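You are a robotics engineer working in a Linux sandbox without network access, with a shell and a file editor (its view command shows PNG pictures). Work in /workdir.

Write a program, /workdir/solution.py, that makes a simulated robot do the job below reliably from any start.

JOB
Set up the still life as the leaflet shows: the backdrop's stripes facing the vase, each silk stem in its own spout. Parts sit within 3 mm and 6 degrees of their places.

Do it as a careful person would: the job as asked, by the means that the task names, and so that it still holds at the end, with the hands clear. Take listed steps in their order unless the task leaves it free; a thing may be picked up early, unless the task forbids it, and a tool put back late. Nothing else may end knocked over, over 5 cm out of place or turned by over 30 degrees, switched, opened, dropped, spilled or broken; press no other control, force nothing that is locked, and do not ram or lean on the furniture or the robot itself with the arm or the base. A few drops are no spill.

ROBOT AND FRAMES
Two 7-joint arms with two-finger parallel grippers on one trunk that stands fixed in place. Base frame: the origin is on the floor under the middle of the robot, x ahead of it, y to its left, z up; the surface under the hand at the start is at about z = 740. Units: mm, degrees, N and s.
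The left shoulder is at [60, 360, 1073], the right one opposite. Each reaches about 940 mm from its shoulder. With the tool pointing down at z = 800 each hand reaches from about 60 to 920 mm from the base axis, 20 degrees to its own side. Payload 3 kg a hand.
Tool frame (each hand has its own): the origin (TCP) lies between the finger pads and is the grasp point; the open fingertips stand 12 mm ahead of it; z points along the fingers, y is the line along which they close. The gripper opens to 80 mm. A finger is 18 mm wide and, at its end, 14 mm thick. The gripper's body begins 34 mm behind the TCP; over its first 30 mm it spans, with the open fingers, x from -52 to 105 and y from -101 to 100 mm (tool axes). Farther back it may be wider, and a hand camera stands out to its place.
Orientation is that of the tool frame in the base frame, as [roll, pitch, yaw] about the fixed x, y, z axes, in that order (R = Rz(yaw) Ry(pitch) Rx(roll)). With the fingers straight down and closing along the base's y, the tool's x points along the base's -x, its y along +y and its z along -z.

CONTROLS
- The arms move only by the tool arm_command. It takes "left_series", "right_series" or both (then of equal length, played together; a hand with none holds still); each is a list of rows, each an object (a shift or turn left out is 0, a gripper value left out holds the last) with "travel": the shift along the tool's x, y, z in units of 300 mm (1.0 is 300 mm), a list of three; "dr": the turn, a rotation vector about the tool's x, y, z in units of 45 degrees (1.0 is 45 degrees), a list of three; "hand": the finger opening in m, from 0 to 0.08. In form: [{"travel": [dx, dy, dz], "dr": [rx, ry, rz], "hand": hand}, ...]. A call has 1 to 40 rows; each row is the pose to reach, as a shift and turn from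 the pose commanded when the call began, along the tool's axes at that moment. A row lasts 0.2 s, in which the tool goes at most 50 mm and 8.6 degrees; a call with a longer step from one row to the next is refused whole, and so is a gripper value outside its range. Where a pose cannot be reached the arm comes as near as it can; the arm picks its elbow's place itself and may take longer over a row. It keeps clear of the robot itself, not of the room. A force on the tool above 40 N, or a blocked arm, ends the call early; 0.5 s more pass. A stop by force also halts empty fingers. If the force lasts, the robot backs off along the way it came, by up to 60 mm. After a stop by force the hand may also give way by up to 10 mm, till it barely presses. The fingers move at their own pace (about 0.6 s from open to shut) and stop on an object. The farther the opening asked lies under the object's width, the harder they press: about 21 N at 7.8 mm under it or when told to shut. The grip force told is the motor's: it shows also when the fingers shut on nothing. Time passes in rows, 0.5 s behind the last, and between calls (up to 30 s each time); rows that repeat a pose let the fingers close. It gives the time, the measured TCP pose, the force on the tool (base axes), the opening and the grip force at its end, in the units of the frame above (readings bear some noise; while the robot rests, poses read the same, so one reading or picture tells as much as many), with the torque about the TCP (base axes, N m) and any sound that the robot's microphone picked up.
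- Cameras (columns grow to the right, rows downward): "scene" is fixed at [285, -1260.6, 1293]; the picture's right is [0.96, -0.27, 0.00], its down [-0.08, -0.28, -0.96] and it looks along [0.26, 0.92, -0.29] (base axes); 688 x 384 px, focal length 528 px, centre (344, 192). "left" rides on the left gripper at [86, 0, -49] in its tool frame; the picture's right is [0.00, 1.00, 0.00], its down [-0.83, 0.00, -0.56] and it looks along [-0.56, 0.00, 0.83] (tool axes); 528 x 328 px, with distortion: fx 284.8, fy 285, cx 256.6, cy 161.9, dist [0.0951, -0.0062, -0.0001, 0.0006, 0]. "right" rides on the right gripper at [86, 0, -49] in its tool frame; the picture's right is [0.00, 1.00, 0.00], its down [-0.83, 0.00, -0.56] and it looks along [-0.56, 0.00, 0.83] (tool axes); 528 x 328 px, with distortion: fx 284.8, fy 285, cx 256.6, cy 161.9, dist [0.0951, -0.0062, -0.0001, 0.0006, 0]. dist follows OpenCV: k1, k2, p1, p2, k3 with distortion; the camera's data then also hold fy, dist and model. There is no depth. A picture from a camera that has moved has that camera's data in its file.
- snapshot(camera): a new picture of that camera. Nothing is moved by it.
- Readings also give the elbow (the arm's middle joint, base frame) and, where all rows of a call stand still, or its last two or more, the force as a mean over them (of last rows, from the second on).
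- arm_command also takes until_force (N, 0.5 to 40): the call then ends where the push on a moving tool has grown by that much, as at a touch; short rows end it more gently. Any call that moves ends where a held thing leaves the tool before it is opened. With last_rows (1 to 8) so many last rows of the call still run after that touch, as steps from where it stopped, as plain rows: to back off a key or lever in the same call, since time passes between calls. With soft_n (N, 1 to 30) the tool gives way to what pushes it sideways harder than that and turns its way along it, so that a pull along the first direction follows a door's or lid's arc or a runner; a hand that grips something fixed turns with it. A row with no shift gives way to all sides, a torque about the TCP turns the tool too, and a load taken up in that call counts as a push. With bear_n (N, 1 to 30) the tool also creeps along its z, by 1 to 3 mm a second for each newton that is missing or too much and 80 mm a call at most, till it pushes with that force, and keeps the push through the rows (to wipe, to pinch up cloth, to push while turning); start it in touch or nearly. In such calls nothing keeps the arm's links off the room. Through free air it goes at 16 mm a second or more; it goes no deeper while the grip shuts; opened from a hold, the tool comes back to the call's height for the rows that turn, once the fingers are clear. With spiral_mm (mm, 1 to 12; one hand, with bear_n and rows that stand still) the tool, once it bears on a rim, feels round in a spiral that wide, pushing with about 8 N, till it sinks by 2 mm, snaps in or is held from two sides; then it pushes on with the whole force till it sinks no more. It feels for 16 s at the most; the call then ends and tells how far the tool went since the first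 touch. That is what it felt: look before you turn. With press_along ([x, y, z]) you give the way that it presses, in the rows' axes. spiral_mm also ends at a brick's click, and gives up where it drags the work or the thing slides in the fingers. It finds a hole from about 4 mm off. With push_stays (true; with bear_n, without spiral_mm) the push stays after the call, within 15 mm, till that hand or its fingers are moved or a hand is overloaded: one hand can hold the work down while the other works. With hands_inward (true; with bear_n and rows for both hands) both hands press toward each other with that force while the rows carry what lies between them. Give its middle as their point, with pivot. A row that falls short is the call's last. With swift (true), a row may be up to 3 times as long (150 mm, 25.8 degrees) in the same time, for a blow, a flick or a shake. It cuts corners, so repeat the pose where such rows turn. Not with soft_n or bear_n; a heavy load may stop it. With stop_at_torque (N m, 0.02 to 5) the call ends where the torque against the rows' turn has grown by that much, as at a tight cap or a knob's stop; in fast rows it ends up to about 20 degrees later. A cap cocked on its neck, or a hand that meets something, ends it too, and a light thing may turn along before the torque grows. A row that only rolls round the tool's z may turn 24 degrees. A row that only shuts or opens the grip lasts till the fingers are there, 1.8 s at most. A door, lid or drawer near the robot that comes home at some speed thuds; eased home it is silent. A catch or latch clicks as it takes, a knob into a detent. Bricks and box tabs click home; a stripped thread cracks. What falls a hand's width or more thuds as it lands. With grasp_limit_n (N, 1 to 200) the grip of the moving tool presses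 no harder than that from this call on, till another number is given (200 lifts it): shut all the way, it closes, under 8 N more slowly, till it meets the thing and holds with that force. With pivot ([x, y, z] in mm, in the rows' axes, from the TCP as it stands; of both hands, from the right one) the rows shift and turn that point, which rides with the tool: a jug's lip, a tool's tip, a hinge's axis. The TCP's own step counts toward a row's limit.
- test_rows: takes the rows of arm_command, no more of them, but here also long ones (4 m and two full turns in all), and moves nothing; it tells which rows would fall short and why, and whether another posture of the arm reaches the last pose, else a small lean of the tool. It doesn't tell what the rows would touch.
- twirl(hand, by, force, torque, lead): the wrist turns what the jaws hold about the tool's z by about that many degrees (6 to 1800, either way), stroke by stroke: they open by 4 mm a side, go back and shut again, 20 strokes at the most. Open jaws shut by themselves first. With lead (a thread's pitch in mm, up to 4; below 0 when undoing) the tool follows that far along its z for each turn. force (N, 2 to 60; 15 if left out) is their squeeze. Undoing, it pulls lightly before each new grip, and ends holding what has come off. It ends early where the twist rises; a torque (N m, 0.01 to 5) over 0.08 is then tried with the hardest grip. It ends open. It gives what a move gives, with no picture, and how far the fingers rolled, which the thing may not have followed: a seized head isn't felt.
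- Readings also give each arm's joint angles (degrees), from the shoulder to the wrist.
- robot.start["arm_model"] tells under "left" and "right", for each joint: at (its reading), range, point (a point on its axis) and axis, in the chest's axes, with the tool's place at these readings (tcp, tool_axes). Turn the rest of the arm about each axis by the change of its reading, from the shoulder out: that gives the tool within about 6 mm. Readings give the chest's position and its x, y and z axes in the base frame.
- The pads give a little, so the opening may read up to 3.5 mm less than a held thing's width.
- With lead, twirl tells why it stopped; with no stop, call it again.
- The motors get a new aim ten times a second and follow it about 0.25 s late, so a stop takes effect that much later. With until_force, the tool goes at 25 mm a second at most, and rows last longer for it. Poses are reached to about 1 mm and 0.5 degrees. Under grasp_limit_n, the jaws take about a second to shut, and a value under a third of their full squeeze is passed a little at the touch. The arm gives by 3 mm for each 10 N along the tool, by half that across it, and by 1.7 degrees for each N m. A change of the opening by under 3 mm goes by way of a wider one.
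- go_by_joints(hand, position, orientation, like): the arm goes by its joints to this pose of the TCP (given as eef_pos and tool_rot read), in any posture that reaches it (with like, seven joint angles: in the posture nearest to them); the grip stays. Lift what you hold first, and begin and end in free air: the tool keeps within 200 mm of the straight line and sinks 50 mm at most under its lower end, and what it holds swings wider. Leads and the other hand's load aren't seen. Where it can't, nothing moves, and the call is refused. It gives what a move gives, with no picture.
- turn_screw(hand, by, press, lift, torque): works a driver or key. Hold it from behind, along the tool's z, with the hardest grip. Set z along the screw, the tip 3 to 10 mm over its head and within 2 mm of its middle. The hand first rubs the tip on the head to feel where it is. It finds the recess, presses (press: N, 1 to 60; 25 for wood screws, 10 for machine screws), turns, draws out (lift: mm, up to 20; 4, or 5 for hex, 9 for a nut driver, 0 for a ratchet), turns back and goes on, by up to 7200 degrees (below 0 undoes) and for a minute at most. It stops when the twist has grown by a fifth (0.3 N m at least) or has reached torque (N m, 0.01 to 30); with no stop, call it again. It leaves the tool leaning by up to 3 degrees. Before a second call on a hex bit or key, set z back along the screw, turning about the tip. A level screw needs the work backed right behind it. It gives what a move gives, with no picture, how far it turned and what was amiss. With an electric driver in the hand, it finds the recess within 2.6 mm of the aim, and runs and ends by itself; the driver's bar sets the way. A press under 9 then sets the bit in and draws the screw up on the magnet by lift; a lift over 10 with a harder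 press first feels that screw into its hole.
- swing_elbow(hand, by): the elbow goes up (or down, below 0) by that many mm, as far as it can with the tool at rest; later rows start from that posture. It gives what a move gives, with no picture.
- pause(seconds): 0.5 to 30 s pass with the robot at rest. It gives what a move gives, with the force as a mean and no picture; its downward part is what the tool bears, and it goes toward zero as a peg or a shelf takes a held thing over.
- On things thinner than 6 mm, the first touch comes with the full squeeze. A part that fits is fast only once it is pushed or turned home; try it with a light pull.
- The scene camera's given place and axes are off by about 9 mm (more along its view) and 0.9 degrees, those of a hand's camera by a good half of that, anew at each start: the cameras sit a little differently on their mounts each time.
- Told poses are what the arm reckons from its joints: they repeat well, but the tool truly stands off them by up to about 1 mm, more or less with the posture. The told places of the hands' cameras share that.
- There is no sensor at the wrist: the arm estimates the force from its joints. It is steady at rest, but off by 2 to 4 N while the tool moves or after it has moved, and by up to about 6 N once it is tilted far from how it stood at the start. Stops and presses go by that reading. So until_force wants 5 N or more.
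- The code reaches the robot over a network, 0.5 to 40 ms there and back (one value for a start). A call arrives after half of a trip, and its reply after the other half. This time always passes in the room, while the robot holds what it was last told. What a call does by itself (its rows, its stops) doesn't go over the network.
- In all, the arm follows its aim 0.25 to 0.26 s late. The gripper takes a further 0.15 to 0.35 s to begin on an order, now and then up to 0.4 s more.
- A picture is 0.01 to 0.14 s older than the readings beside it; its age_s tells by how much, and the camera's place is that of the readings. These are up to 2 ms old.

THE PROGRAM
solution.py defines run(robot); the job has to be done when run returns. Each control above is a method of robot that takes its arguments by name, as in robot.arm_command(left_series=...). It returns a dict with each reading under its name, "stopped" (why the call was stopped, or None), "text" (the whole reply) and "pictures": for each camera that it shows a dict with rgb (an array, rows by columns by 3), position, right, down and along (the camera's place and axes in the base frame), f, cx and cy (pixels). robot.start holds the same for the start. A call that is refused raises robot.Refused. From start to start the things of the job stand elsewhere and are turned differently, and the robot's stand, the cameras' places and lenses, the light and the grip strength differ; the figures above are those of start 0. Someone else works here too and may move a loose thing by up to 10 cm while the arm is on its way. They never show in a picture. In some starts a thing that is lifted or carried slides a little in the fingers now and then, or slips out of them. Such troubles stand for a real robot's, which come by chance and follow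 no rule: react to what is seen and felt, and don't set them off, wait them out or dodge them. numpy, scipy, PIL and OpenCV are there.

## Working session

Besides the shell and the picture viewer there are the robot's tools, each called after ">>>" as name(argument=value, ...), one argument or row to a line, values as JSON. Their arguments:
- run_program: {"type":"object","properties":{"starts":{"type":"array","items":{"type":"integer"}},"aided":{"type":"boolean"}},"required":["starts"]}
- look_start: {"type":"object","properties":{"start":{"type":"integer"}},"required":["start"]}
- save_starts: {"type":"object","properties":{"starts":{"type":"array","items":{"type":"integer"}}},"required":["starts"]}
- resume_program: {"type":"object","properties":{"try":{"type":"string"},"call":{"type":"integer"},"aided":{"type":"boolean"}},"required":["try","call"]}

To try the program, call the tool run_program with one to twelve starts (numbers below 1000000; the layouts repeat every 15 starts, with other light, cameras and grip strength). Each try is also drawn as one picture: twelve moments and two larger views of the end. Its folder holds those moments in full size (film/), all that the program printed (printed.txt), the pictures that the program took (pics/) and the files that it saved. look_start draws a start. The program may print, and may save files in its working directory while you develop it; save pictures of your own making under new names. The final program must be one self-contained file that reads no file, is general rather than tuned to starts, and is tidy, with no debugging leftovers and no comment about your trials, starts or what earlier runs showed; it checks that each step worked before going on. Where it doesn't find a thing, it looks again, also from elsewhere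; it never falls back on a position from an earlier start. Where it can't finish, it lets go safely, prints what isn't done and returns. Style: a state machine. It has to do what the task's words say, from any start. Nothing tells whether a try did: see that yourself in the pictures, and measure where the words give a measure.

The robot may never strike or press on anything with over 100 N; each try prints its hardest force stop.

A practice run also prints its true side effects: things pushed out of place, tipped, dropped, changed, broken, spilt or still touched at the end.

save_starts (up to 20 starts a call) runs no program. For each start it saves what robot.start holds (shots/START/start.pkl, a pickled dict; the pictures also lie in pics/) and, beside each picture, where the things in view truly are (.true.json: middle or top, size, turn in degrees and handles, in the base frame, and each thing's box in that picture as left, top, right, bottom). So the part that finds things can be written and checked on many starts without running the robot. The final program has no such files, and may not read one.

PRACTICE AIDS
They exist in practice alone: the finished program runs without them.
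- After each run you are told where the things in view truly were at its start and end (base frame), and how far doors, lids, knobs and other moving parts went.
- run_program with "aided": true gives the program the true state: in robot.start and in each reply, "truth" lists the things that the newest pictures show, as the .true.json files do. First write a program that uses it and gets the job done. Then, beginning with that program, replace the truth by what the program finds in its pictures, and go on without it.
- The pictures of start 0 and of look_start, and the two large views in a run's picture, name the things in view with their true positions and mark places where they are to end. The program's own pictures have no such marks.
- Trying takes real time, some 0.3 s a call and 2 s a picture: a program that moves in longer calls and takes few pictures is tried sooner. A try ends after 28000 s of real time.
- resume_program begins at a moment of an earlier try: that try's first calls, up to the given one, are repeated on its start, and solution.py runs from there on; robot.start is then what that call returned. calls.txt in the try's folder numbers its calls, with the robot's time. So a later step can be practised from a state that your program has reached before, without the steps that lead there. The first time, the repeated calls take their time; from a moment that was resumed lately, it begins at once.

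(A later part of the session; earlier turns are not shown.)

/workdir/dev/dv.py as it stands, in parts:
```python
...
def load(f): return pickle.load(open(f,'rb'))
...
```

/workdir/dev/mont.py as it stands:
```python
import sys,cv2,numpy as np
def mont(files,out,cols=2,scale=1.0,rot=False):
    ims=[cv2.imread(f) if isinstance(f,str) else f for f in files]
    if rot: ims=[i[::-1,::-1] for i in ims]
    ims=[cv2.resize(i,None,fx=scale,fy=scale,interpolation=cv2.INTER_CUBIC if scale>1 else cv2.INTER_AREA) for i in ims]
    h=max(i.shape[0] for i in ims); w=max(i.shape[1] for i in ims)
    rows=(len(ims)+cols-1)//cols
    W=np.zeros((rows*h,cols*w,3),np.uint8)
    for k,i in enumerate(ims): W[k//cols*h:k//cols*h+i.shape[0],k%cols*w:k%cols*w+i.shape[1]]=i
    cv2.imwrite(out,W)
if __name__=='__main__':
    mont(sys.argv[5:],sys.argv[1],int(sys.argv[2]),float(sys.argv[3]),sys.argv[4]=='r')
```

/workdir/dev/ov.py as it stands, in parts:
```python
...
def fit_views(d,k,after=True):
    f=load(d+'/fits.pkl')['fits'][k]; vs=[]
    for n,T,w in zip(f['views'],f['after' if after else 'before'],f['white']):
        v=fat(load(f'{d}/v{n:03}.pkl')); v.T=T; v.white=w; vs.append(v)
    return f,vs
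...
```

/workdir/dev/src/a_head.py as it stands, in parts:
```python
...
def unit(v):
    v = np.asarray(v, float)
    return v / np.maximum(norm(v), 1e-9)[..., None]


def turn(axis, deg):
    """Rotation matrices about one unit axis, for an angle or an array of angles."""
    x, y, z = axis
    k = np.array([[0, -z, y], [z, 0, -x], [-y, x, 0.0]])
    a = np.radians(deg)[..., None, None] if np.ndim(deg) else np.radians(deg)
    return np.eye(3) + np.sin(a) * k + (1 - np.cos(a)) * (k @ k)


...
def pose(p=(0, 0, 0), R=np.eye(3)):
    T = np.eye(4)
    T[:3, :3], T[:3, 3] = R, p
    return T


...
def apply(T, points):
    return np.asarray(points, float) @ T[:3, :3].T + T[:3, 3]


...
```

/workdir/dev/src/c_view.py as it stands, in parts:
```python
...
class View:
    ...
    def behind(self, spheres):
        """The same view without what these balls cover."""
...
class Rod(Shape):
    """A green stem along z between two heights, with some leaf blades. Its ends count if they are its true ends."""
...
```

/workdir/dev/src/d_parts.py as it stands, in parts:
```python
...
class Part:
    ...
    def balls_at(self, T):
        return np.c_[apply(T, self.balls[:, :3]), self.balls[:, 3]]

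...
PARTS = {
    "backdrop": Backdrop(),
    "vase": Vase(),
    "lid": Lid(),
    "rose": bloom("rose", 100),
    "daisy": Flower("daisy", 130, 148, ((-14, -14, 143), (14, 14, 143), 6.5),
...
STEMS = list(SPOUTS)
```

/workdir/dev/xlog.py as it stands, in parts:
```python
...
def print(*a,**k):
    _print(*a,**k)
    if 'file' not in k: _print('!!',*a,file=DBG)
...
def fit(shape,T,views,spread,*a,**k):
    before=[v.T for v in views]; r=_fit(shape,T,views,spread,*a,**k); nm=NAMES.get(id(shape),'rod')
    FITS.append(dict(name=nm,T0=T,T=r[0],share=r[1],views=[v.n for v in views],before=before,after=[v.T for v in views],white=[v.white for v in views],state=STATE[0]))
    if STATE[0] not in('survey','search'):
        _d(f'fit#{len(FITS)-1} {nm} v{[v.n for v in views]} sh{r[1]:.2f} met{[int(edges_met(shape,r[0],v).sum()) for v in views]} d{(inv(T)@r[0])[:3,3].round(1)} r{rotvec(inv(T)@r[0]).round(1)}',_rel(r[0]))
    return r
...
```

```bash
cd /workdir/dev; cat ed.py; cat dv.py | head -60; sed -n 555,612p ../runs/027_start242/debug.txt | grep 'fern\|view' | grep -v ' rod ' | sed 's/  */ /g' | cut -c1-170
```

```text
def sub(f,a,b):
    f='/workdir/dev/src/'+{'a':'a_head','b':'b_arm','c':'c_view','d':'d_parts','e':'e_find','f':'f_bench','g':'g_plan','h':'h_job'}[f]+'.py'
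    s=open(f).read(); assert s.count(a)==1,(f,s.count(a),a); open(f,'w').write(s.replace(a,b,1))
def cut(f,a,b,new):
    f='/workdir/dev/src/'+{'a':'a_head','b':'b_arm','c':'c_view','d':'d_parts','e':'e_find','f':'f_bench','g':'g_plan','h':'h_job'}[f]+'.py'
    s=open(f).read(); assert s.count(a)==1,(f,s.count(a),a); i=s.index(a); j=s.index(b,i+1) if b else len(s); open(f,'w').write(s[:i]+new+s[j:])
import pickle,glob,json,os,time
for _f in sorted(glob.glob('/workdir/dev/src/[a-y]_*.py')): exec(compile(open(_f).read(),_f,'exec'))
np.set_printoptions(suppress=True,precision=2,linewidth=170)
from mont import mont
def load(f): return pickle.load(open(f,'rb'))
def draw(view,items,s=2,crop=None):
    im=cv2.resize(np.clip(view.raw,0,255).astype(np.uint8)[:,:,::-1],None,fx=s,fy=s,interpolation=cv2.INTER_CUBIC)
    allp=[]
    for shape,T in items:
        for pts,al,col,w in shape.features(view,T):
            px=view.project(pts); px=px[view.shows(px,view.depth(pts))]; allp.append(px)
            for p in px: cv2.circle(im,tuple(np.round(((p+.5)*s-.5)*8).astype(int)),6,(0,0,255) if w==0 else (255,0,0),-1,cv2.LINE_AA,3)
    if crop:
        c=np.concatenate(allp); c=((c.min(0)+c.max(0))/2*s).astype(int); x=np.clip(c[0]-crop[0]//2,0,im.shape[1]-crop[0]); y=np.clip(c[1]-crop[1]//2,0,im.shape[0]-crop[1]); im=im[y:y+crop[1],x:x+crop[0]]
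    return im
def rect(v,o,a,b,n,m,step):
    g=np.array(o,float)+np.arange(n)[None,:,None]*step*np.array(a,float)+np.arange(m)[:,None,None]*step*np.array(b,float)
    uv=v.project(g).astype(np.float32); return cv2.remap(np.clip(v.raw,0,255).astype(np.uint8),uv[...,0],uv[...,1],cv2.INTER_CUBIC)[:,:,::-1]
def grid(im,step,s=10):
    im=im.copy(); n=int(round(s/step)); o=im.copy()
    for k in range(0,im.shape[1],n): o[:,k]=(0,0,255) if k//n%5==0 else (255,255,0)
    for k in range(0,im.shape[0],n): o[k,:]=(0,0,255) if k//n%5==0 else (255,255,0)
    return cv2.addWeighted(im,.7,o,.3,0)
def shapefit(make,par,T,views,names=None,iters=4,reach=2.5,fixed=()):
    """offline: refine shape parameters"""
    par=np.array(par,float)
    for it in range(iters):
        JJ=[];rr=[];ww=[]
        for v in views:
            base=list(make(par).features(v,T))
            alts=[]
            for k in range(len(par)):
                q=par.copy(); q[k]+=.05; alts.append(list(make(q).features(v,T)))
            for i,f in enumerate(base):
                pts,sl,off,st=feel_edges(v,*f,reach)
                if len(pts)==0: continue
                J=np.zeros((len(pts),len(par)))
                for k in range(len(par)):
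                    P2,A2=alts[k][i][:2]
                    if len(P2)==0: continue
                    j=np.argmin(((pts[:,None]-P2[None])**2).sum(-1),1); d=P2[j]-pts; d-=A2[j]*(d*A2[j]).sum(1)[:,None]
                    x=(d*sl).sum(1)/.05; J[:,k]=np.where(norm(d)<.5,x,0)
                JJ.append(J); rr.append(off); ww.append(np.minimum(st/max(np.median(st),.008),1)**2)
        J=np.concatenate(JJ); r=np.concatenate(rr); w0=np.concatenate(ww); st=np.zeros(len(par))
        reg=np.array([1e6 if k in fixed else .5 for k in range(len(par))])
        for sc in (2,1,.6,.6):
            w=w0/(1+((r-J@st)/sc)**2)**2; st=np.linalg.solve((J.T*w)@J+np.diag(reg),(J.T*w)@r)
        par+=st
    return par
def truth(s):
    T={}
    for c in ['scene','left','right']:
        for t in json.load(open(f'/workdir/shots/{s}/pics/000_{c}.true.json'))['things']: T[t['name']]=t
    return T
def stage_true(s):
    c=truth(s)['silk fern']['centre']; return np.array([c[0]-10,c[1]-225,768.])
def fat(d):
    v=View.__new__(View); v.__dict__.update(d); v.raw=v.raw.astype(np.float32); v.open_to=v.open_to.astype(np.float32); v.channels={}; return v
def survey(k):
    f=[f for f in glob.glob('/workdir/runs/01[01]_start*/survey.pkl') if int(f.split('start')[1].split('/')[0])%15==k][0]
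 . fit#150 fern_seated v[151, 152, 153] sh0.54 met[103, 109, 73] d[-1.1 -1.2 -0.5] r[-4.2 -0.6 -6.8] [-21.6 27.8 99.7] z[-0.03 0.64 0.77] y[ 0.1 0.76 -0.64]
 . place fern [-21.6 27.8 99.7] z[-0.03 0.64 0.77] y[ 0.1 0.76 -0.64] [1.9 7.9]
 . true silk fern [-24.4 76.6 160.1] -105.0 40
inspect_part #621 t955 r1160 cpu63 fern right seat c68 o11 hold[-2.9 0. 66.6] z[ 0.98 0. -0.21]
 . view 154 right az25 el20 eye [-186. -5. 215.]
 . view 155 right az75 el40 eye [ -79. -122. 317.]
 . fit#151 fern_seated v[154, 155] sh0.74 met[102, 75] d[ 0.3 -0.2 0. ] r[-0. -0.5 -5.8] [-21.3 27.6 99.9] z[-0.04 0.64 0.77] y[ 0.2 0.75 -0.63]
fetch #627 t963 r1169 cpu64 fern right seat c74 o11 hold[-2.9 0. 66.6] z[ 0.98 0. -0.21]
 . view 156 right az8 el-26 eye [-141. 47. 88.]
 . fit#152 fern_seated v[154, 155, 156] sh0.76 met[105, 76, 85] d[-0. -0.7 -0.2] r[ 0. -0. -0.6] [-21.5 27. 100.2] z[-0.04 0.64 0.77] y[ 0.21 0.75 -0.62]
carry #636 t980 r1187 cpu64 fern right seat c74 o11 hold[-3.2 -0.2 66.3] z[ 0.98 0. -0.21]
 . view 157 left az-80 el10 eye [-74. 345. 183.]
 . view 158 left az-80 el10 eye [-74. 345. 183.]
 . view 159 right az15 el-18 eye [-95. 58. 145.]
 . fit#154 fern v[157, 158] sh0.50 met[43, 45] d[-1.3 -0.8 -0.1] r[-1.8 0.6 2.9] [-23.7 61.7 145.9] z[-0.01 0.61 0.79] y[-0.07 0.79 -0.61]
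 . fit#155 fern v[157, 158] sh0.39 met[40, 42] d[-0.5 -1.7 1.3] r[-0.5 1. -0. ] [-23.9 46.3 129.1] z[0.01 0.62 0.78] y[-0.07 0.78 -0.62]
 . view 160 left az-80 el10 eye [-74. 345. 183.]
 . view 161 right az13 el-21 eye [-93. 62. 138.]
 . fit#158 fern v[160, 157] sh0.33 met[35, 39] d[0.3 0.1 0.1] r[-0.8 -0.4 0.7] [-21.4 48. 125.9] z[-0.02 0.6 0.8 ] y[-0.03 0.8 -0.6 ]
 . fit#159 fern v[160, 157] sh0.37 met[40, 42] d[ 0.1 -0.5 1.6] r[0.7 0.2 0.1] [-21.3 46.7 125.1] z[-0.01 0.59 0.81] y[-0.03 0.81 -0.59]
insert #649 t993 r1211 cpu67 fern right seat c74 o11 hold[-3.2 0. 90. ] z[ 0.98 -0.05 -0.2 ]
 . view 162 right az12 el-22 eye [-143. 47. 116.]
 . view 163 left az-10 el10 eye [-216. 84. 168.]
 . view 164 left az-60 el10 eye [-121. 223. 166.]
 . fit#162 fern_seated v[163, 164] sh0.03 met[2, 7] d[-1.5 -0.1 -1. ] r[-0.1 -1.9 -0.6] [-23.9 24.7 98.1] z[-0.04 0.59 0.8 ] y[ 0.01 0.8 -0.59]
!! the fern is not where it should be
```

```bash
cd /workdir/dev; cat ov.py; cat t31.py
```

```text
from dv import *
import sys
def R(run): return glob.glob(f'/workdir/runs/{int(run):03}_*')[0] if str(run).isdigit() else glob.glob(f'/workdir/runs/{run}*')[0]
def shape_named(n):
    return STAGE if n=='stage' else LEAFLET if n=='leaflet' else PARTS[n[:-7]].sunk_shape if n.endswith('_seated') else PARTS['vase'].mouth if n=='mouth' else Rod(0,78,True) if n=='rod' else PARTS[n].shape
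def fit_views(d,k,after=True):
    f=load(d+'/fits.pkl')['fits'][k]; vs=[]
    for n,T,w in zip(f['views'],f['after' if after else 'before'],f['white']):
        v=fat(load(f'{d}/v{n:03}.pkl')); v.T=T; v.white=w; vs.append(v)
    return f,vs
if __name__=='__main__':
    d=R(sys.argv[1]); s=float(sys.argv[2]); crop=tuple(map(int,sys.argv[3].split('x'))) if sys.argv[3]!='0' else None; ims=[]
    for k in sys.argv[5:]:
        if k[0]=='v': ims.append(cv2.resize(bgr(fat(load(f'{d}/v{int(k[1:]):03}.pkl')),True),None,fx=s,fy=s)); continue
        f,vs=fit_views(d,int(k))
        for v in vs:
            try: im=draw(v,[(shape_named(f['name']),f['T'])],s,crop)
            except Exception: im=draw(v,[],s)[:crop[1],:crop[0]]
            im=np.ascontiguousarray(im); cv2.putText(im,f'{k}:v{v.n}',(4,14),0,.5,(0,255,255),1); ims.append(im)
    mont(ims,'/tmp/o.png',int(sys.argv[4]))
import glob,re,sys
for f in sorted(glob.glob(f'/workdir/runs/{sys.argv[1]}_*/debug.txt')):
    L=[re.sub(r' +',' ',l.rstrip()) for l in open(f)]
    for i,l in enumerate(L):
        if l.startswith('insert') and sys.argv[2] in l:
            j=next((k for k in range(i+1,len(L)) if not L[k].startswith(' ')),None)
            if not L[j].startswith('check'): print(f[-13:-10],'FAILED',L[j]); continue
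            fit=next(L[k] for k in range(j,len(L)) if 'fit#' in L[k] and sys.argv[2] in L[k])
            tr=next((L[k] for k in range(j,len(L)) if 'true' in L[k] and sys.argv[2] in L[k]),'')
            print(f[-13:-10],l.split()[6],l[l.index('hold'):],'|',re.sub(r'.*rows\d+ ','',L[j-4])[:52],'|',re.sub(r'.*(F\[.*?\]).*',r'\1',L[j-2]),'|',fit[fit.index(' d['):fit.index('] [')+1],tr[tr.find('['):])
```

```bash
cd /workdir/dev; ls ../runs/027_start254 | grep -v '^v[0-9]\|^state' ; for p in rose daisy poppy sprig fern; do echo $p; python3 t31.py 027 $p | sed 's/hold.*z\[/z[/; s/|.*| *d\[/ d[/; s/  */ /g' | awk '{print}' | cut -c1-150; done
```

```text
calls.txt
debug.txt
film
film.png
fits.pkl
pics
printed.txt
solution.py
rose
240 right z[ 0.98 0. -0.18] d[-0.7 0.7 -0.8] r[ 2.6 0.9 -0. ] [-21.8 -2.4 165.2] 2.0 4
241 right z[ 0.99 0. -0.16] d[ 1. -0.4 -1.5] r[2.3 1.5 0. ] [-20.1 -4.3 165.6] -5.0 4
242 left z[ 0.99 0.01 -0.13] d[ 0. 0.9 -1.7] r[2.3 0.4 0. ] [-20.4 -2.4 166.1] -7.0 3
243 right z[ 0.99 0. -0.1 ] d[ 0.1 -0.3 -1.1] r[ 0.5 -2.6 0. ] [-24.4 -1.6 165.8] 174.0 4
244 right z[ 0.99 0. -0.14] d[-0.9 0.5 -1.1] r[ 3.5 -1.2 0. ] [-23. -4.9 165.8] 5.0 4
245 right z[ 0.99 -0.01 -0.17] d[-0.6 0.6 -0.9] r[-1.6 -0.5 0. ] [-23.3 3. 165.8] 12.0 2
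246 left z[ 1. 0. -0.] d[-0.8 0.9 -0.8] r[ 3.4 -0.4 -0. ] [-21.5 -3. 165.9] 66.0 4
247 right z[ 0.99 -0. -0.17] d[ 1.9 -0.5 -1.6] r[0.5 1.3 0. ] [-18.2 -2. 166.4] 2.0 4
248 left z[1. 0. 0.07] d[ 1. 0.1 -0.9] r[-0.2 -2.8 0. ] [-22.9 -0.6 165.4] 121.0 3
250 right z[ 1. -0. 0.03] d[-0.7 -0.2 -0.7] r[-0.1 -1.1 0. ] [-24.6 -1.9 166. ] 98.0 4
252 left z[ 0.99 0. -0.17] d[-0.2 0.7 -1.1] r[ 1.1 -1. -0. ] [-25.6 -0.1 165.8] -5.0 3
254 right z[ 0.95 0. -0.31] d[-0.8 0.2 -1.7] r[ 0.1 -2.5 0. ] [-24.5 0.8 165.5] 63.0 4
daisy
240 left z[ 0.98 0. -0.2 ] d[-0.2 -1.3 -1.7] r[-3. -2.6 -0. ] [-24.8 40.6 167.2] 103.0 21
241 right z[ 0.99 -0. -0.14] d[ 1.1 -1.4 -1.1] r[-3.9 -0.3 -0. ] [-21.1 39.7 167.6] -163.0 22
242 left z[ 0.95 0. -0.32] d[-0. -0.6 -0.5] r[-3.9 -1. 0. ] [-22.4 41.6 168.1] 161.0 22
243 left z[ 1. -0. -0.08] d[ 2. -0.8 -2.1] r[-3.3 0.4 0. ] [-22.4 39.4 167.8] 97.0 21
244 left z[ 0.98 -0. -0.17] d[-0.3 -0.2 0.1] r[-3.6 1.4 0. ] [-20. 40.1 166.8] 26.0 22
245 left z[ 0.98 0. -0.18] d[-1.2 -0.5 -1. ] r[-2.7 -1.2 -0. ] [-24.3 42. 167.8] -157.0 21
246 left z[ 0.99 0.01 -0.15] d[-0.1 0.2 -1.6] r[-2.9 0.8 -0. ] [-20.5 42. 167.9] -111.0 22
247 right z[1. 0. 0.01] d[0.1 0.5 0. ] r[-2.2 -0.9 0. ] [-23.2 39. 168.4] 22.0 21
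248 left z[ 0.96 0.01 -0.27] d[-1.8 -1.1 -1.7] r[-2. -1.7 -0. ] [-24.9 40.4 167.4] 80.0 21
250 left z[ 0.99 -0. -0.12] d[-0.3 -0.5 -0.9] r[-2.8 -2.2 -0. ] [-24.6 38.1 168. ] 103.0 21
252 left z[ 0.98 -0. -0.18] d[-0.7 -0.9 -1.4] r[-4.1 -0.1 -0. ] [-22.6 41.9 167.8] 177.0 22
254 left z[ 0.99 0. -0.17] d[-0.1 -0.9 -0.7] r[-3.8 0.2 -0. ] [-21.5 42.8 166.5] 75.0 22
poppy
240 right z[ 0.99 0.01 -0.13] d[-1.3 0.1 -1.8] r[2.8 1.7 0. ] [-19.8 -40.4 169.2] 176.0 22
241 right z[ 0.98 0.01 -0.18] d[-0.1 -0.1 -0.2] r[ 3.2 -0.6 0. ] [-23.1 -43.3 168.6] -6.0 22
242 right z[ 0.99 0.01 -0.17] d[-1. 0.3 -0.5] r[ 3. 0.8 -0. ] [-19.4 -42.4 170.1] 2.0 22
243 left z[ 0.98 -0. -0.18] d[ 1.2 0.7 -0.2] r[2.4 1.4 0. ] [-20.4 -40.6 169.8] -115.0 21
244 left z[ 0.99 -0. -0.1 ] d[-0.7 1.1 -0.4] r[ 4. 0.7 -0. ] [-23. -43.9 168.8] -13.0 22
245 right z[ 0.99 -0.01 -0.15] d[0.2 0.2 0.2] r[2.7 1.2 0. ] [-19.3 -40. 169.8] 82.0 22
246 right z[ 0.99 0. -0.17] d[-0.4 0.7 -0. ] r[ 3.3 -0.5 -0. ] [-21.5 -41. 168.9] 17.0 22
247 right z[ 0.99 0. -0.17] d[-1.7 0.2 -0.2] r[ 2.6 -1.6 0. ] [-22.2 -42. 170.4] 135.0 21
248 right z[ 0.99 -0. -0.16] d[0.3 0.1 0.7] r[3. 1.5 0. ] [-19.9 -42.6 169.4] 16.0 21
250 right z[ 0.99 0.01 -0.14] d[-0.1 0.6 -1.7] r[ 3.5 0.2 -0. ] [-21.6 -44.9 169. ] 17.0 22
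252 right z[ 0.98 0.01 -0.18] d[ 0.3 0.7 -0.5] r[ 3. 0. -0.] [-18.6 -40.1 169.8] 134.0 22
254 right z[ 0.99 -0. -0.11] d[-0.2 0.9 -0.2] r[ 3.8 -0.7 0. ] [-21.5 -41.2 169.5] 5.0 22
sprig
240 right z[ 0.42 0.82 -0.39] d[ 1.2 0.9 -0.2] r[ 3.4 -1.5 0.7] [-20.8 -75.4 158.2] -91.0 40
241 right z[ 0.38 0.84 -0.4 ] d[ 0.4 1.1 -0.9] r[ 3.6 -1.6 0.6] [-23.1 -76.3 158.6] -89.0 40
242 right z[ 0.44 0.85 -0.29] d[ 0.6 1. -1.1] r[ 3.9 -1.4 1. ] [-18.4 -76.4 159.1] -87.0 40
243 right z[ 0.37 0.84 -0.39] d[ 0.4 2.1 -0.6] r[ 3.4 -0.8 0.6] [-21.4 -75.6 158.8] -90.0 40
244 right z[ 0.38 0.86 -0.34] d[ 0.1 0.7 -0.8] r[ 3.5 -1.8 -1.3] [-24. -75.9 158.8] -94.0 40
245 right z[ 0.34 0.85 -0.4 ] d[ 0.4 1.9 -0.1] r[ 4.2 -0.9 1.8] [-21.3 -74. 158.8] -88.0 40
246 right z[ 0.65 0.65 -0.39] d[ 0.3 2.2 -0.2] r[ 4.3 -2.3 -0.5] [-20.5 -74. 158.9] -90.0 40
247 right z[ 0.37 0.84 -0.4 ] d[ 1.9 -0.3 -0.3] r[ 3.6 -0.8 2.5] [-19.2 -77. 159.4] -89.0 40
248 right z[ 0.36 0.84 -0.41] d[ 0.8 0.9 -0.5] r[ 4. -1.7 3.3] [-21.9 -75.6 158.4] -85.0 40
250 right z[ 0.54 0.81 -0.25] d[ 2.3 -0. -0.6] r[ 3.1 -2.1 7. ] [-20.6 -77.9 159. ] -82.0 40
252 right z[ 0.39 0.83 -0.39] d[ 1.4 1.1 -0.5] r[ 4.2 -1.6 0.7] [-19.6 -74.1 158.8] -88.0 40
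254 right z[ 0.36 0.84 -0.4 ] d[ 0.7 1.5 -0.5] r[ 3.8 -1. 1.2] [-20.5 -74.2 158.5] -88.0 40
fern
240 left z[ 0.53 -0.74 -0.41] d[-1. 0.4 -0.8] r[-2.7 -2.4 1.4] [-25.8 76.6 159.2] -88.0 39
241 left z[ 0.54 -0.75 -0.38] d[-1. -0.3 -0.9] r[-3.6 -1.2 1.2] [-22.1 75.7 159.6] -86.0 40
242 left z[ 0.6 -0.7 -0.39] d[-1.1 -1.2 -0.5] r[-4.2 -0.6 -6.8] [-24.4 76.6 160.1] -105.0 40
242 right z[ 0.98 -0.05 -0.2 ] d[-1.5 -0.1 -1. ] r[-0.1 -1.9 -0.6] 
243 left z[ 0.5 -0.77 -0.39] d[-2.5 1.1 -0.1] r[-1.5 -0.6 -3.3] [-28.4 76.4 159.8] -93.0 40
243 FAILED !! insert: the fern does not go in
244 left z[ 0.53 -0.75 -0.4 ] d[ 0.1 -1.1 -0.2] r[-4.1 -1.5 -0.3] [-21. 77.1 159.8] -96.0 40
245 left z[ 0.52 -0.76 -0.39] d[-0.2 -0.4 -0.1] r[-3.6 -0.8 -1.2] [-22.3 79. 159.8] -88.0 40
246 left z[ 0.64 -0.64 -0.42] d[-0.5 -0.8 -0.4] r[-3.6 -2.2 3. ] [-25.5 78. 159.9] -82.0 39
247 left z[ 0.53 -0.76 -0.38] d[-0.8 0.9 3.4] r[-1.9 -1.2 1.9] [-25.2 75. 160.4] -87.0 40
248 left z[ 0.47 -0.78 -0.4 ] d[ 0.2 0. -0.5] r[-3.3 -1.2 -3.8] [-22.9 76.4 159.4] -92.0 40
250 left z[ 0.48 -0.77 -0.42] d[-0.3 -0.8 0.4] r[-3.7 -0.8 1.1] [-25.6 74.1 160. ] -88.0 40
252 left z[ 0.59 -0.74 -0.33] d[-0.5 -0.3 -0.7] r[-2.9 -2.2 1.8] [-26.6 77.9 159.8] -83.0 39
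254 left z[ 0.54 -0.75 -0.38] d[ 0.4 -0.2 -0.3] r[-3.2 -1.2 -1.9] [-21.5 78.8 159.5] -92.0 40
```

```bash
cd /workdir/dev; cat > t32.py <<'EOF'
from ov import *
import re
def cases(run,names=('sprig','fern')):
    for d in sorted(glob.glob(f'/workdir/runs/{run}_*')):
        F=load(d+'/fits.pkl'); L=open(d+'/debug.txt').read().split('\n')
        for k,f in enumerate(F['fits']):
            n=f['name'][:-7]
            if n in names and f['name'].endswith('_seated') and f['state']=='check':
                i=next(i for i,l in enumerate(L) if f'fit#{k} ' in l)
                tr=next((l for l in L[i:i+40] if 'true' in l and n in l),None)
                if not tr: continue
                x=[float(a) for a in re.findall(r'-?\d+\.?\d*',tr[tr.index('['):])]
                _,vs=fit_views(d,k,False)
                sph=np.concatenate([PARTS[o].balls_at(F['places'][o]) for o in STEMS[:STEMS.index(n)] if o in F['places']])
                yield d[-3:],n,f,[v.behind(sph) for v in vs],F['stage'],np.array(x[:3]),x[3]
def yaw(T): 
    y=T[:3,1]*np.sign(T[1,1]); return np.degrees(np.arctan2(-y[1],-y[0]))
def sag(T,deg):
    ax=unit(np.cross(Z,T[:3,2])); P=apply(T,15*Z)
    return pose(P,turn(ax,deg))@pose(-P)@T
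if __name__=='__main__':
  E={}
  for s,n,f,vs,stage,c,yw in cases(sys.argv[1]):
    p=PARTS[n]; out=f'{s} {n:5} true{yw:5.0f} '
    sp=[2]*5+[4]
    def A(T): return fit(p.sunk_shape,T,vs,sp,(12,8,5,3,2,2))
    def B(T): return A(sag(T,3.5))
    def C(T):
        T,_=fit(Rod(31,p.bare),sag(T,3.5),vs,[1,1,0,2,2,0],(12,8,5,3)); return fit(p.sunk_shape,T,vs,[1,1,2,1,1,6],(5,4,3,2,2,2))
    def D(T):
        T,_=fit(Rod(31,p.bare),sag(T,3.5),vs,[1,1,0,2,2,0],(12,8,5,3))
        return max((fit(p.sunk_shape,T@pose(R=turn(Z,r)),vs,[1,1,2,1,1,6],(4,3,2,2)) for r in (-10,0,10)),key=lambda x:x[1])
    for g in (A,B,C,D):
        T,sh=g(f['T0']); m=apply(T,p.length/2*Z)-stage[:3,3]-c; e=yaw(T)-yw; E.setdefault(g.__name__,[]).append(e)
        out+=f'| {sh:.2f} {e:+5.1f} x{m[0]:+.1f} '
    print(out)
  print({k:(np.round(np.mean(v),1),np.round(np.std(v),1)) for k,v in E.items()})
EOF
python3 t32.py 027
```

```text
240 sprig true  -91 | 0.57  +3.2 x-1.8 | 0.59  +1.9 x-2.0 | 0.58  -4.2 x-1.7 | 0.58  -3.2 x-1.6 
240 fern  true  -88 | 0.57  +0.9 x-2.3 | 0.57  +2.5 x-2.1 | 0.57  +2.6 x-2.0 | 0.58  +2.8 x-2.0 
241 sprig true  -89 | 0.57  -0.6 x-0.5 | 0.55  -3.5 x-0.2 | 0.56  -5.2 x-0.1 | 0.58  -5.8 x+0.5 
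241 fern  true  -86 | 0.55  -3.5 x-0.7 | 0.55  -1.9 x-1.0 | 0.55  -1.9 x-1.0 | 0.58  -2.0 x-0.9 
242 sprig true  -87 | 0.59  +0.8 x-0.9 | 0.59  +0.0 x-0.9 | 0.59  -0.4 x-1.0 | 0.59  -0.4 x-1.0 
242 fern  true -105 | 0.54  +8.0 x+0.1 | 0.55  +7.9 x+0.1 | 0.55  +7.7 x+0.1 | 0.55  +7.7 x+0.1 
243 sprig true  -90 | 0.62  +1.7 x-0.7 | 0.61  +1.6 x-0.7 | 0.57  -1.5 x-0.4 | 0.58  -5.8 x+0.0 
243 fern  true  -93 | 0.35  +0.0 x+1.2 | 0.55  -0.8 x-0.1 | 0.57  -1.2 x-0.1 | 0.61  +3.3 x+0.5 
244 sprig true  -94 | 0.55  +1.9 x-0.0 | 0.53  +1.8 x+0.0 | 0.54  +2.9 x+0.0 | 0.53  +4.0 x+0.1 
244 fern  true  -96 | 0.63  +3.9 x+0.3 | 0.56  -2.1 x-0.1 | 0.63  +3.8 x+0.3 | 0.63  +3.8 x+0.3 
245 sprig true  -88 | 0.60  +1.0 x+0.1 | 0.59  +0.8 x+0.1 | 0.56  -2.0 x+0.4 | 0.61  +8.7 x+0.7 
245 fern  true  -88 | 0.56  -3.0 x-0.8 | 0.55  -2.7 x-0.8 | 0.58  -4.5 x-0.6 | 0.58  -5.0 x-0.5 
246 sprig true  -90 | 0.65  +1.2 x-1.3 | 0.66  +1.2 x-1.3 | 0.65  +1.2 x-1.3 | 0.65  +1.2 x-1.3 
246 fern  true  -82 | 0.51  -1.9 x-0.1 | 0.53  -0.2 x-0.2 | 0.53  -2.5 x-1.1 | 0.57  -5.5 x-0.7 
247 sprig true  -89 | 0.53  +2.4 x+0.2 | 0.53  +1.7 x+0.3 | 0.50  -1.1 x+0.4 | 0.51  +8.6 x+0.6 
247 fern  true  -87 | 0.35  +1.0 x+0.2 | 0.55  -0.6 x-0.8 | 0.56  -0.3 x-0.8 | 0.59  -1.9 x-0.6 
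248 sprig true  -85 | 0.79  -0.2 x-0.9 | 0.79  -0.2 x-0.9 | 0.80  +0.2 x-0.9 | 0.80  +1.2 x-0.9 
248 fern  true  -92 | 0.57  -2.4 x-1.2 | 0.57  -2.4 x-1.2 | 0.57  -2.4 x-1.2 | 0.59  +4.0 x-1.0 
250 sprig true  -82 | 0.59  +2.7 x+0.2 | 0.59  +2.6 x+0.2 | 0.56  -4.0 x+0.8 | 0.58  +5.2 x+0.3 
250 fern  true  -88 | 0.61  +1.3 x-0.8 | 0.58  -1.1 x-0.6 | 0.62  +1.6 x-0.7 | 0.63  -3.5 x-0.3 
252 sprig true  -88 | 0.59  +1.1 x-0.4 | 0.61  +1.1 x-0.4 | 0.60  +1.1 x-0.5 | 0.58  +8.3 x+0.2 
252 fern  true  -83 | 0.55  -2.6 x-1.0 | 0.55  -2.3 x-1.0 | 0.54  -2.2 x-1.0 | 0.57  -3.5 x-0.8 
254 sprig true  -88 | 0.63  +0.5 x-0.3 | 0.63  +1.0 x-0.2 | 0.63  +0.9 x-0.3 | 0.63  +9.6 x+0.3 
254 fern  true  -92 | 0.60  -0.3 x-1.2 | 0.60  -0.3 x-1.2 | 0.61  +4.5 x-0.9 | 0.61  -3.4 x-1.0 
{'A': (np.float64(0.7), np.float64(2.4)), 'B': (np.float64(0.3), np.float64(2.3)), 'C': (np.float64(-0.3), np.float64(3.1)), 'D': (np.float64(1.2), np.float64(5.0))}
```

```bash
cd /workdir/dev; a=$(grep 'sprig_seated' ../runs/027_start254/debug.txt | tail -1 | sed 's/.*fit#\([0-9]*\).*/\1/'); b=$(grep 'fern_seated' ../runs/027_start254/debug.txt | tail -1 | sed 's/.*fit#\([0-9]*\).*/\1/'); grep '_seated' ../runs/027_start254/debug.txt | grep 'sprig\|fern' | cut -c1-80; python3 ov.py 027_start254 2.5 480x440 3 $a $b
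```

```text
  . fit#98 sprig_seated v[96, 97] sh0.57 met[69, 70] d[ 0.3  0.8 -0.5] r[-0.3 -0
  . fit#99 sprig_seated v[96, 97, 98] sh0.50 met[67, 71, 67] d[-0.4 -0.3 -0.2] r
  . fit#109 sprig_seated v[104, 105, 106] sh0.63 met[62, 127, 90] d[ 0.7  1.5 -0
  . fit#110 fern_seated v[107, 108] sh0.58 met[96, 101] d[ 0.3 -0.   0.6] r[-0.2
  . fit#111 fern_seated v[107, 108, 109] sh0.57 met[90, 105, 103] d[-0.3  0.8 -0
  . fit#121 fern_seated v[115, 116, 117] sh0.60 met[80, 172, 97] d[ 0.4 -0.2 -0.
```

View /tmp/o.png

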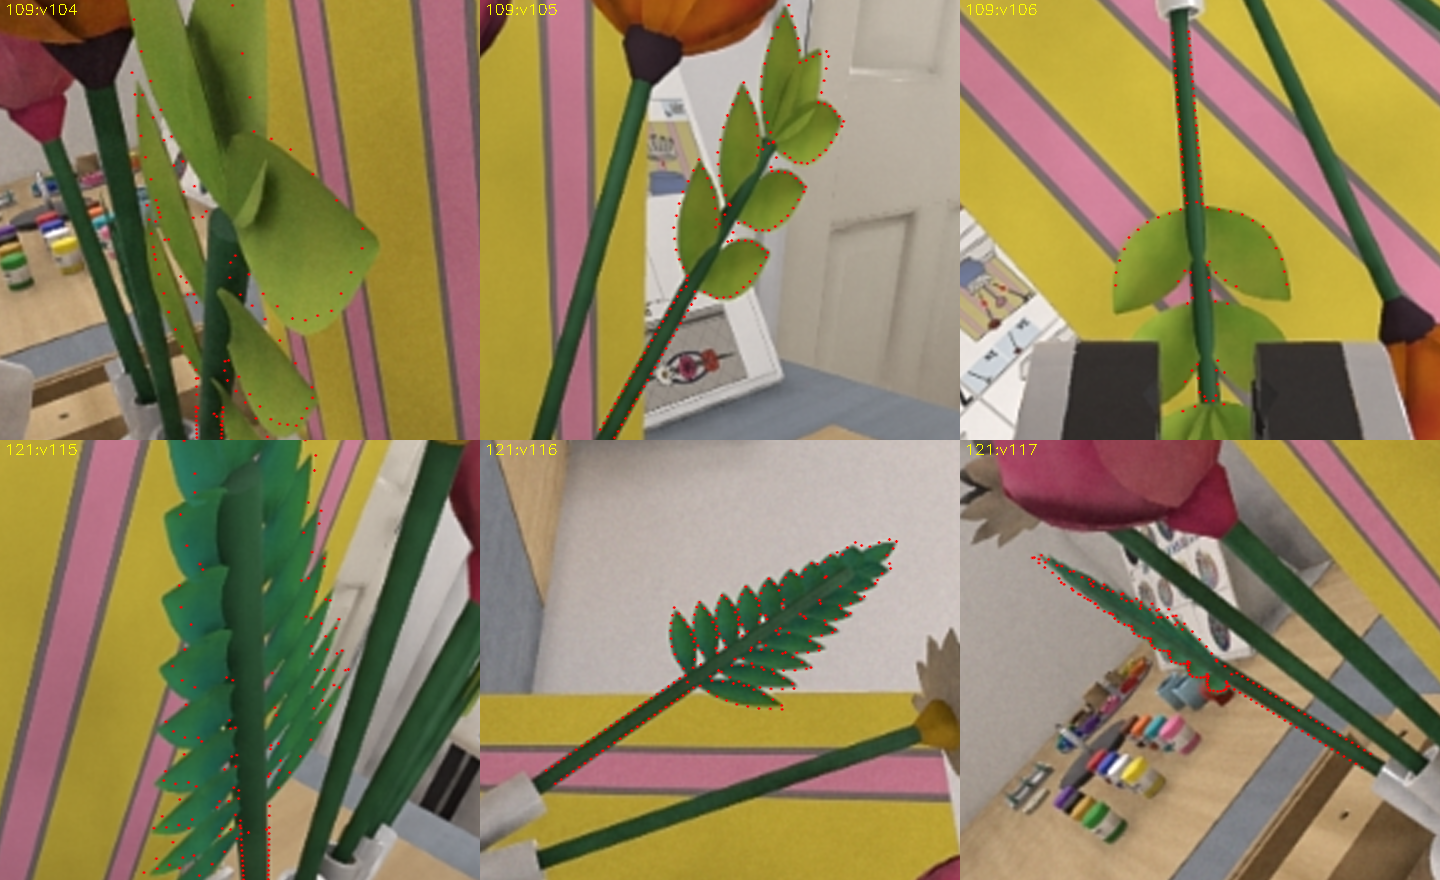

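```bash
cd /workdir/dev; cat > t33.py <<'EOF'
from t32 import *
E={}
for s,n,f,vs,stage,c,yw in cases(sys.argv[1]):
    p=PARTS[n]; out=f'{s} {n:5} true{yw:5.0f} '
    sp=[2]*5+[4]
    def A(T): return fit(p.sunk_shape,sag(T,3.5),vs[-2:],sp,(12,8,5,3,2,2))
    def B(T): return fit(p.sunk_shape,sag(T,3.5),[copy.copy(v) for v in vs],sp,(12,8,5,3,2,2),.7)
    def C(T): return fit(p.sunk_shape,sag(T,3.5),[copy.copy(v) for v in vs[-2:]],sp,(12,8,5,3,2,2),.7)
    def D(T):
        T,_=B(T); return fit(p.sunk_shape,T,[copy.copy(v) for v in vs],sp,(8,5,4,3,2,2),.7)
    for g in (A,B,C,D):
        T,sh=g(f['T0']); m=apply(T,p.length/2*Z)-stage[:3,3]-c; e=yaw(T)-yw; E.setdefault(g.__name__,[]).append(e)
        out+=f'| {sh:.2f} {e:+5.1f} '
    print(out,[int(np.degrees(np.arctan2(v.T[1,2],v.T[0,2]))) for v in vs])
print({k:(np.round(np.mean(v),1),np.round(np.std(v),1)) for k,v in E.items()})
EOF
python3 t33.py 027
```

```text
240 sprig true  -91 | 0.70  +1.0 | 0.60  +0.7 | 0.72  +1.4 | 0.58  +1.0  [74, 0, -49]
240 fern  true  -88 | 0.57  +0.7 | 0.58  +2.2 | 0.58  +2.3 | 0.59  +0.3  [-68, 69, 19]
241 sprig true  -89 | 0.77  -1.5 | 0.61  -3.4 | 0.76  -1.3 | 0.61  -3.6  [76, -49, 0]
241 fern  true  -86 | 0.60  -4.4 | 0.56  -1.9 | 0.59  -4.5 | 0.56  -1.8  [-70, 40, -10]
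242 sprig true  -87 | 0.72  +0.9 | 0.66  +1.4 | 0.73  +0.8 | 0.65  +1.6  [75, -19, -59]
242 fern  true -105 | 0.60 +10.4 | 0.58  +7.7 | 0.66 +10.6 | 0.58  +6.8  [-65, 50, 0]
243 sprig true  -90 | 0.70  +1.0 | 0.62  +0.9 | 0.71  +1.2 | 0.62  +1.0  [78, -19, -59]
243 fern  true  -93 | 0.57  -1.4 | 0.59  +3.3 | 0.63  -1.5 | 0.60  -1.1  [-70, 50, 0]
244 sprig true  -94 | 0.59  +1.5 | 0.58  +2.0 | 0.63  +1.6 | 0.58  +2.0  [75, -19, -59]
244 fern  true  -96 | 0.69  -0.0 | 0.64  -1.6 | 0.72  -0.4 | 0.64  -1.7  [-71, 50, 0]
245 sprig true  -88 | 0.77  +1.7 | 0.60  +1.1 | 0.78  +1.6 | 0.61  +1.6  [78, -49, 0]
245 fern  true  -88 | 0.63  -2.2 | 0.63  -1.7 | 0.64  -1.5 | 0.62  -1.7  [-70, 69, 20]
246 sprig true  -90 | 0.78  +1.2 | 0.65  +1.3 | 0.78  +1.5 | 0.66  +1.3  [66, -40, 10]
246 fern  true  -82 | 0.58  -0.1 | 0.57  -1.6 | 0.61  +0.6 | 0.60  -1.2  [-63, 29, 69]
247 sprig true  -89 | 0.66  +0.5 | 0.56  +1.4 | 0.66  +0.2 | 0.56  +1.7  [76, -40, 10]
247 fern  true  -87 | 0.65  -1.2 | 0.57  -1.1 | 0.64  -0.8 | 0.57  -1.2  [-68, 30, 79]
248 sprig true  -85 | 0.79  -0.2 | 0.79  -0.3 | 0.79  -0.3 | 0.80  +0.4  [0, -50]
248 fern  true  -92 | 0.63  -1.9 | 0.60  -1.4 | 0.64  -2.0 | 0.59  -1.5  [-71, 39, -9]
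250 sprig true  -82 | 0.62  -0.5 | 0.62  +1.4 | 0.64  -0.9 | 0.61  +2.2  [68, 0, -49]
250 fern  true  -88 | 0.71  +0.2 | 0.67  -0.2 | 0.72  -0.1 | 0.67  -0.1  [-70, 39, -10]
252 sprig true  -88 | 0.74  +0.9 | 0.63  +1.1 | 0.74  +0.9 | 0.63  +1.2  [78, -20, -60]
252 fern  true  -83 | 0.52  -1.4 | 0.55  -2.2 | 0.55  -1.0 | 0.55  -2.1  [-64, 70, 19]
254 sprig true  -88 | 0.76  +0.7 | 0.63  +1.1 | 0.77  +0.7 | 0.64  +1.2  [77, -39, 9]
254 fern  true  -92 | 0.67  +0.8 | 0.65  -1.0 | 0.67  +0.8 | 0.65  -1.1  [-69, 30, 70]
{'A': (np.float64(0.3), np.float64(2.5)), 'B': (np.float64(0.4), np.float64(2.2)), 'C': (np.float64(0.4), np.float64(2.6)), 'D': (np.float64(0.2), np.float64(2.1))}
```

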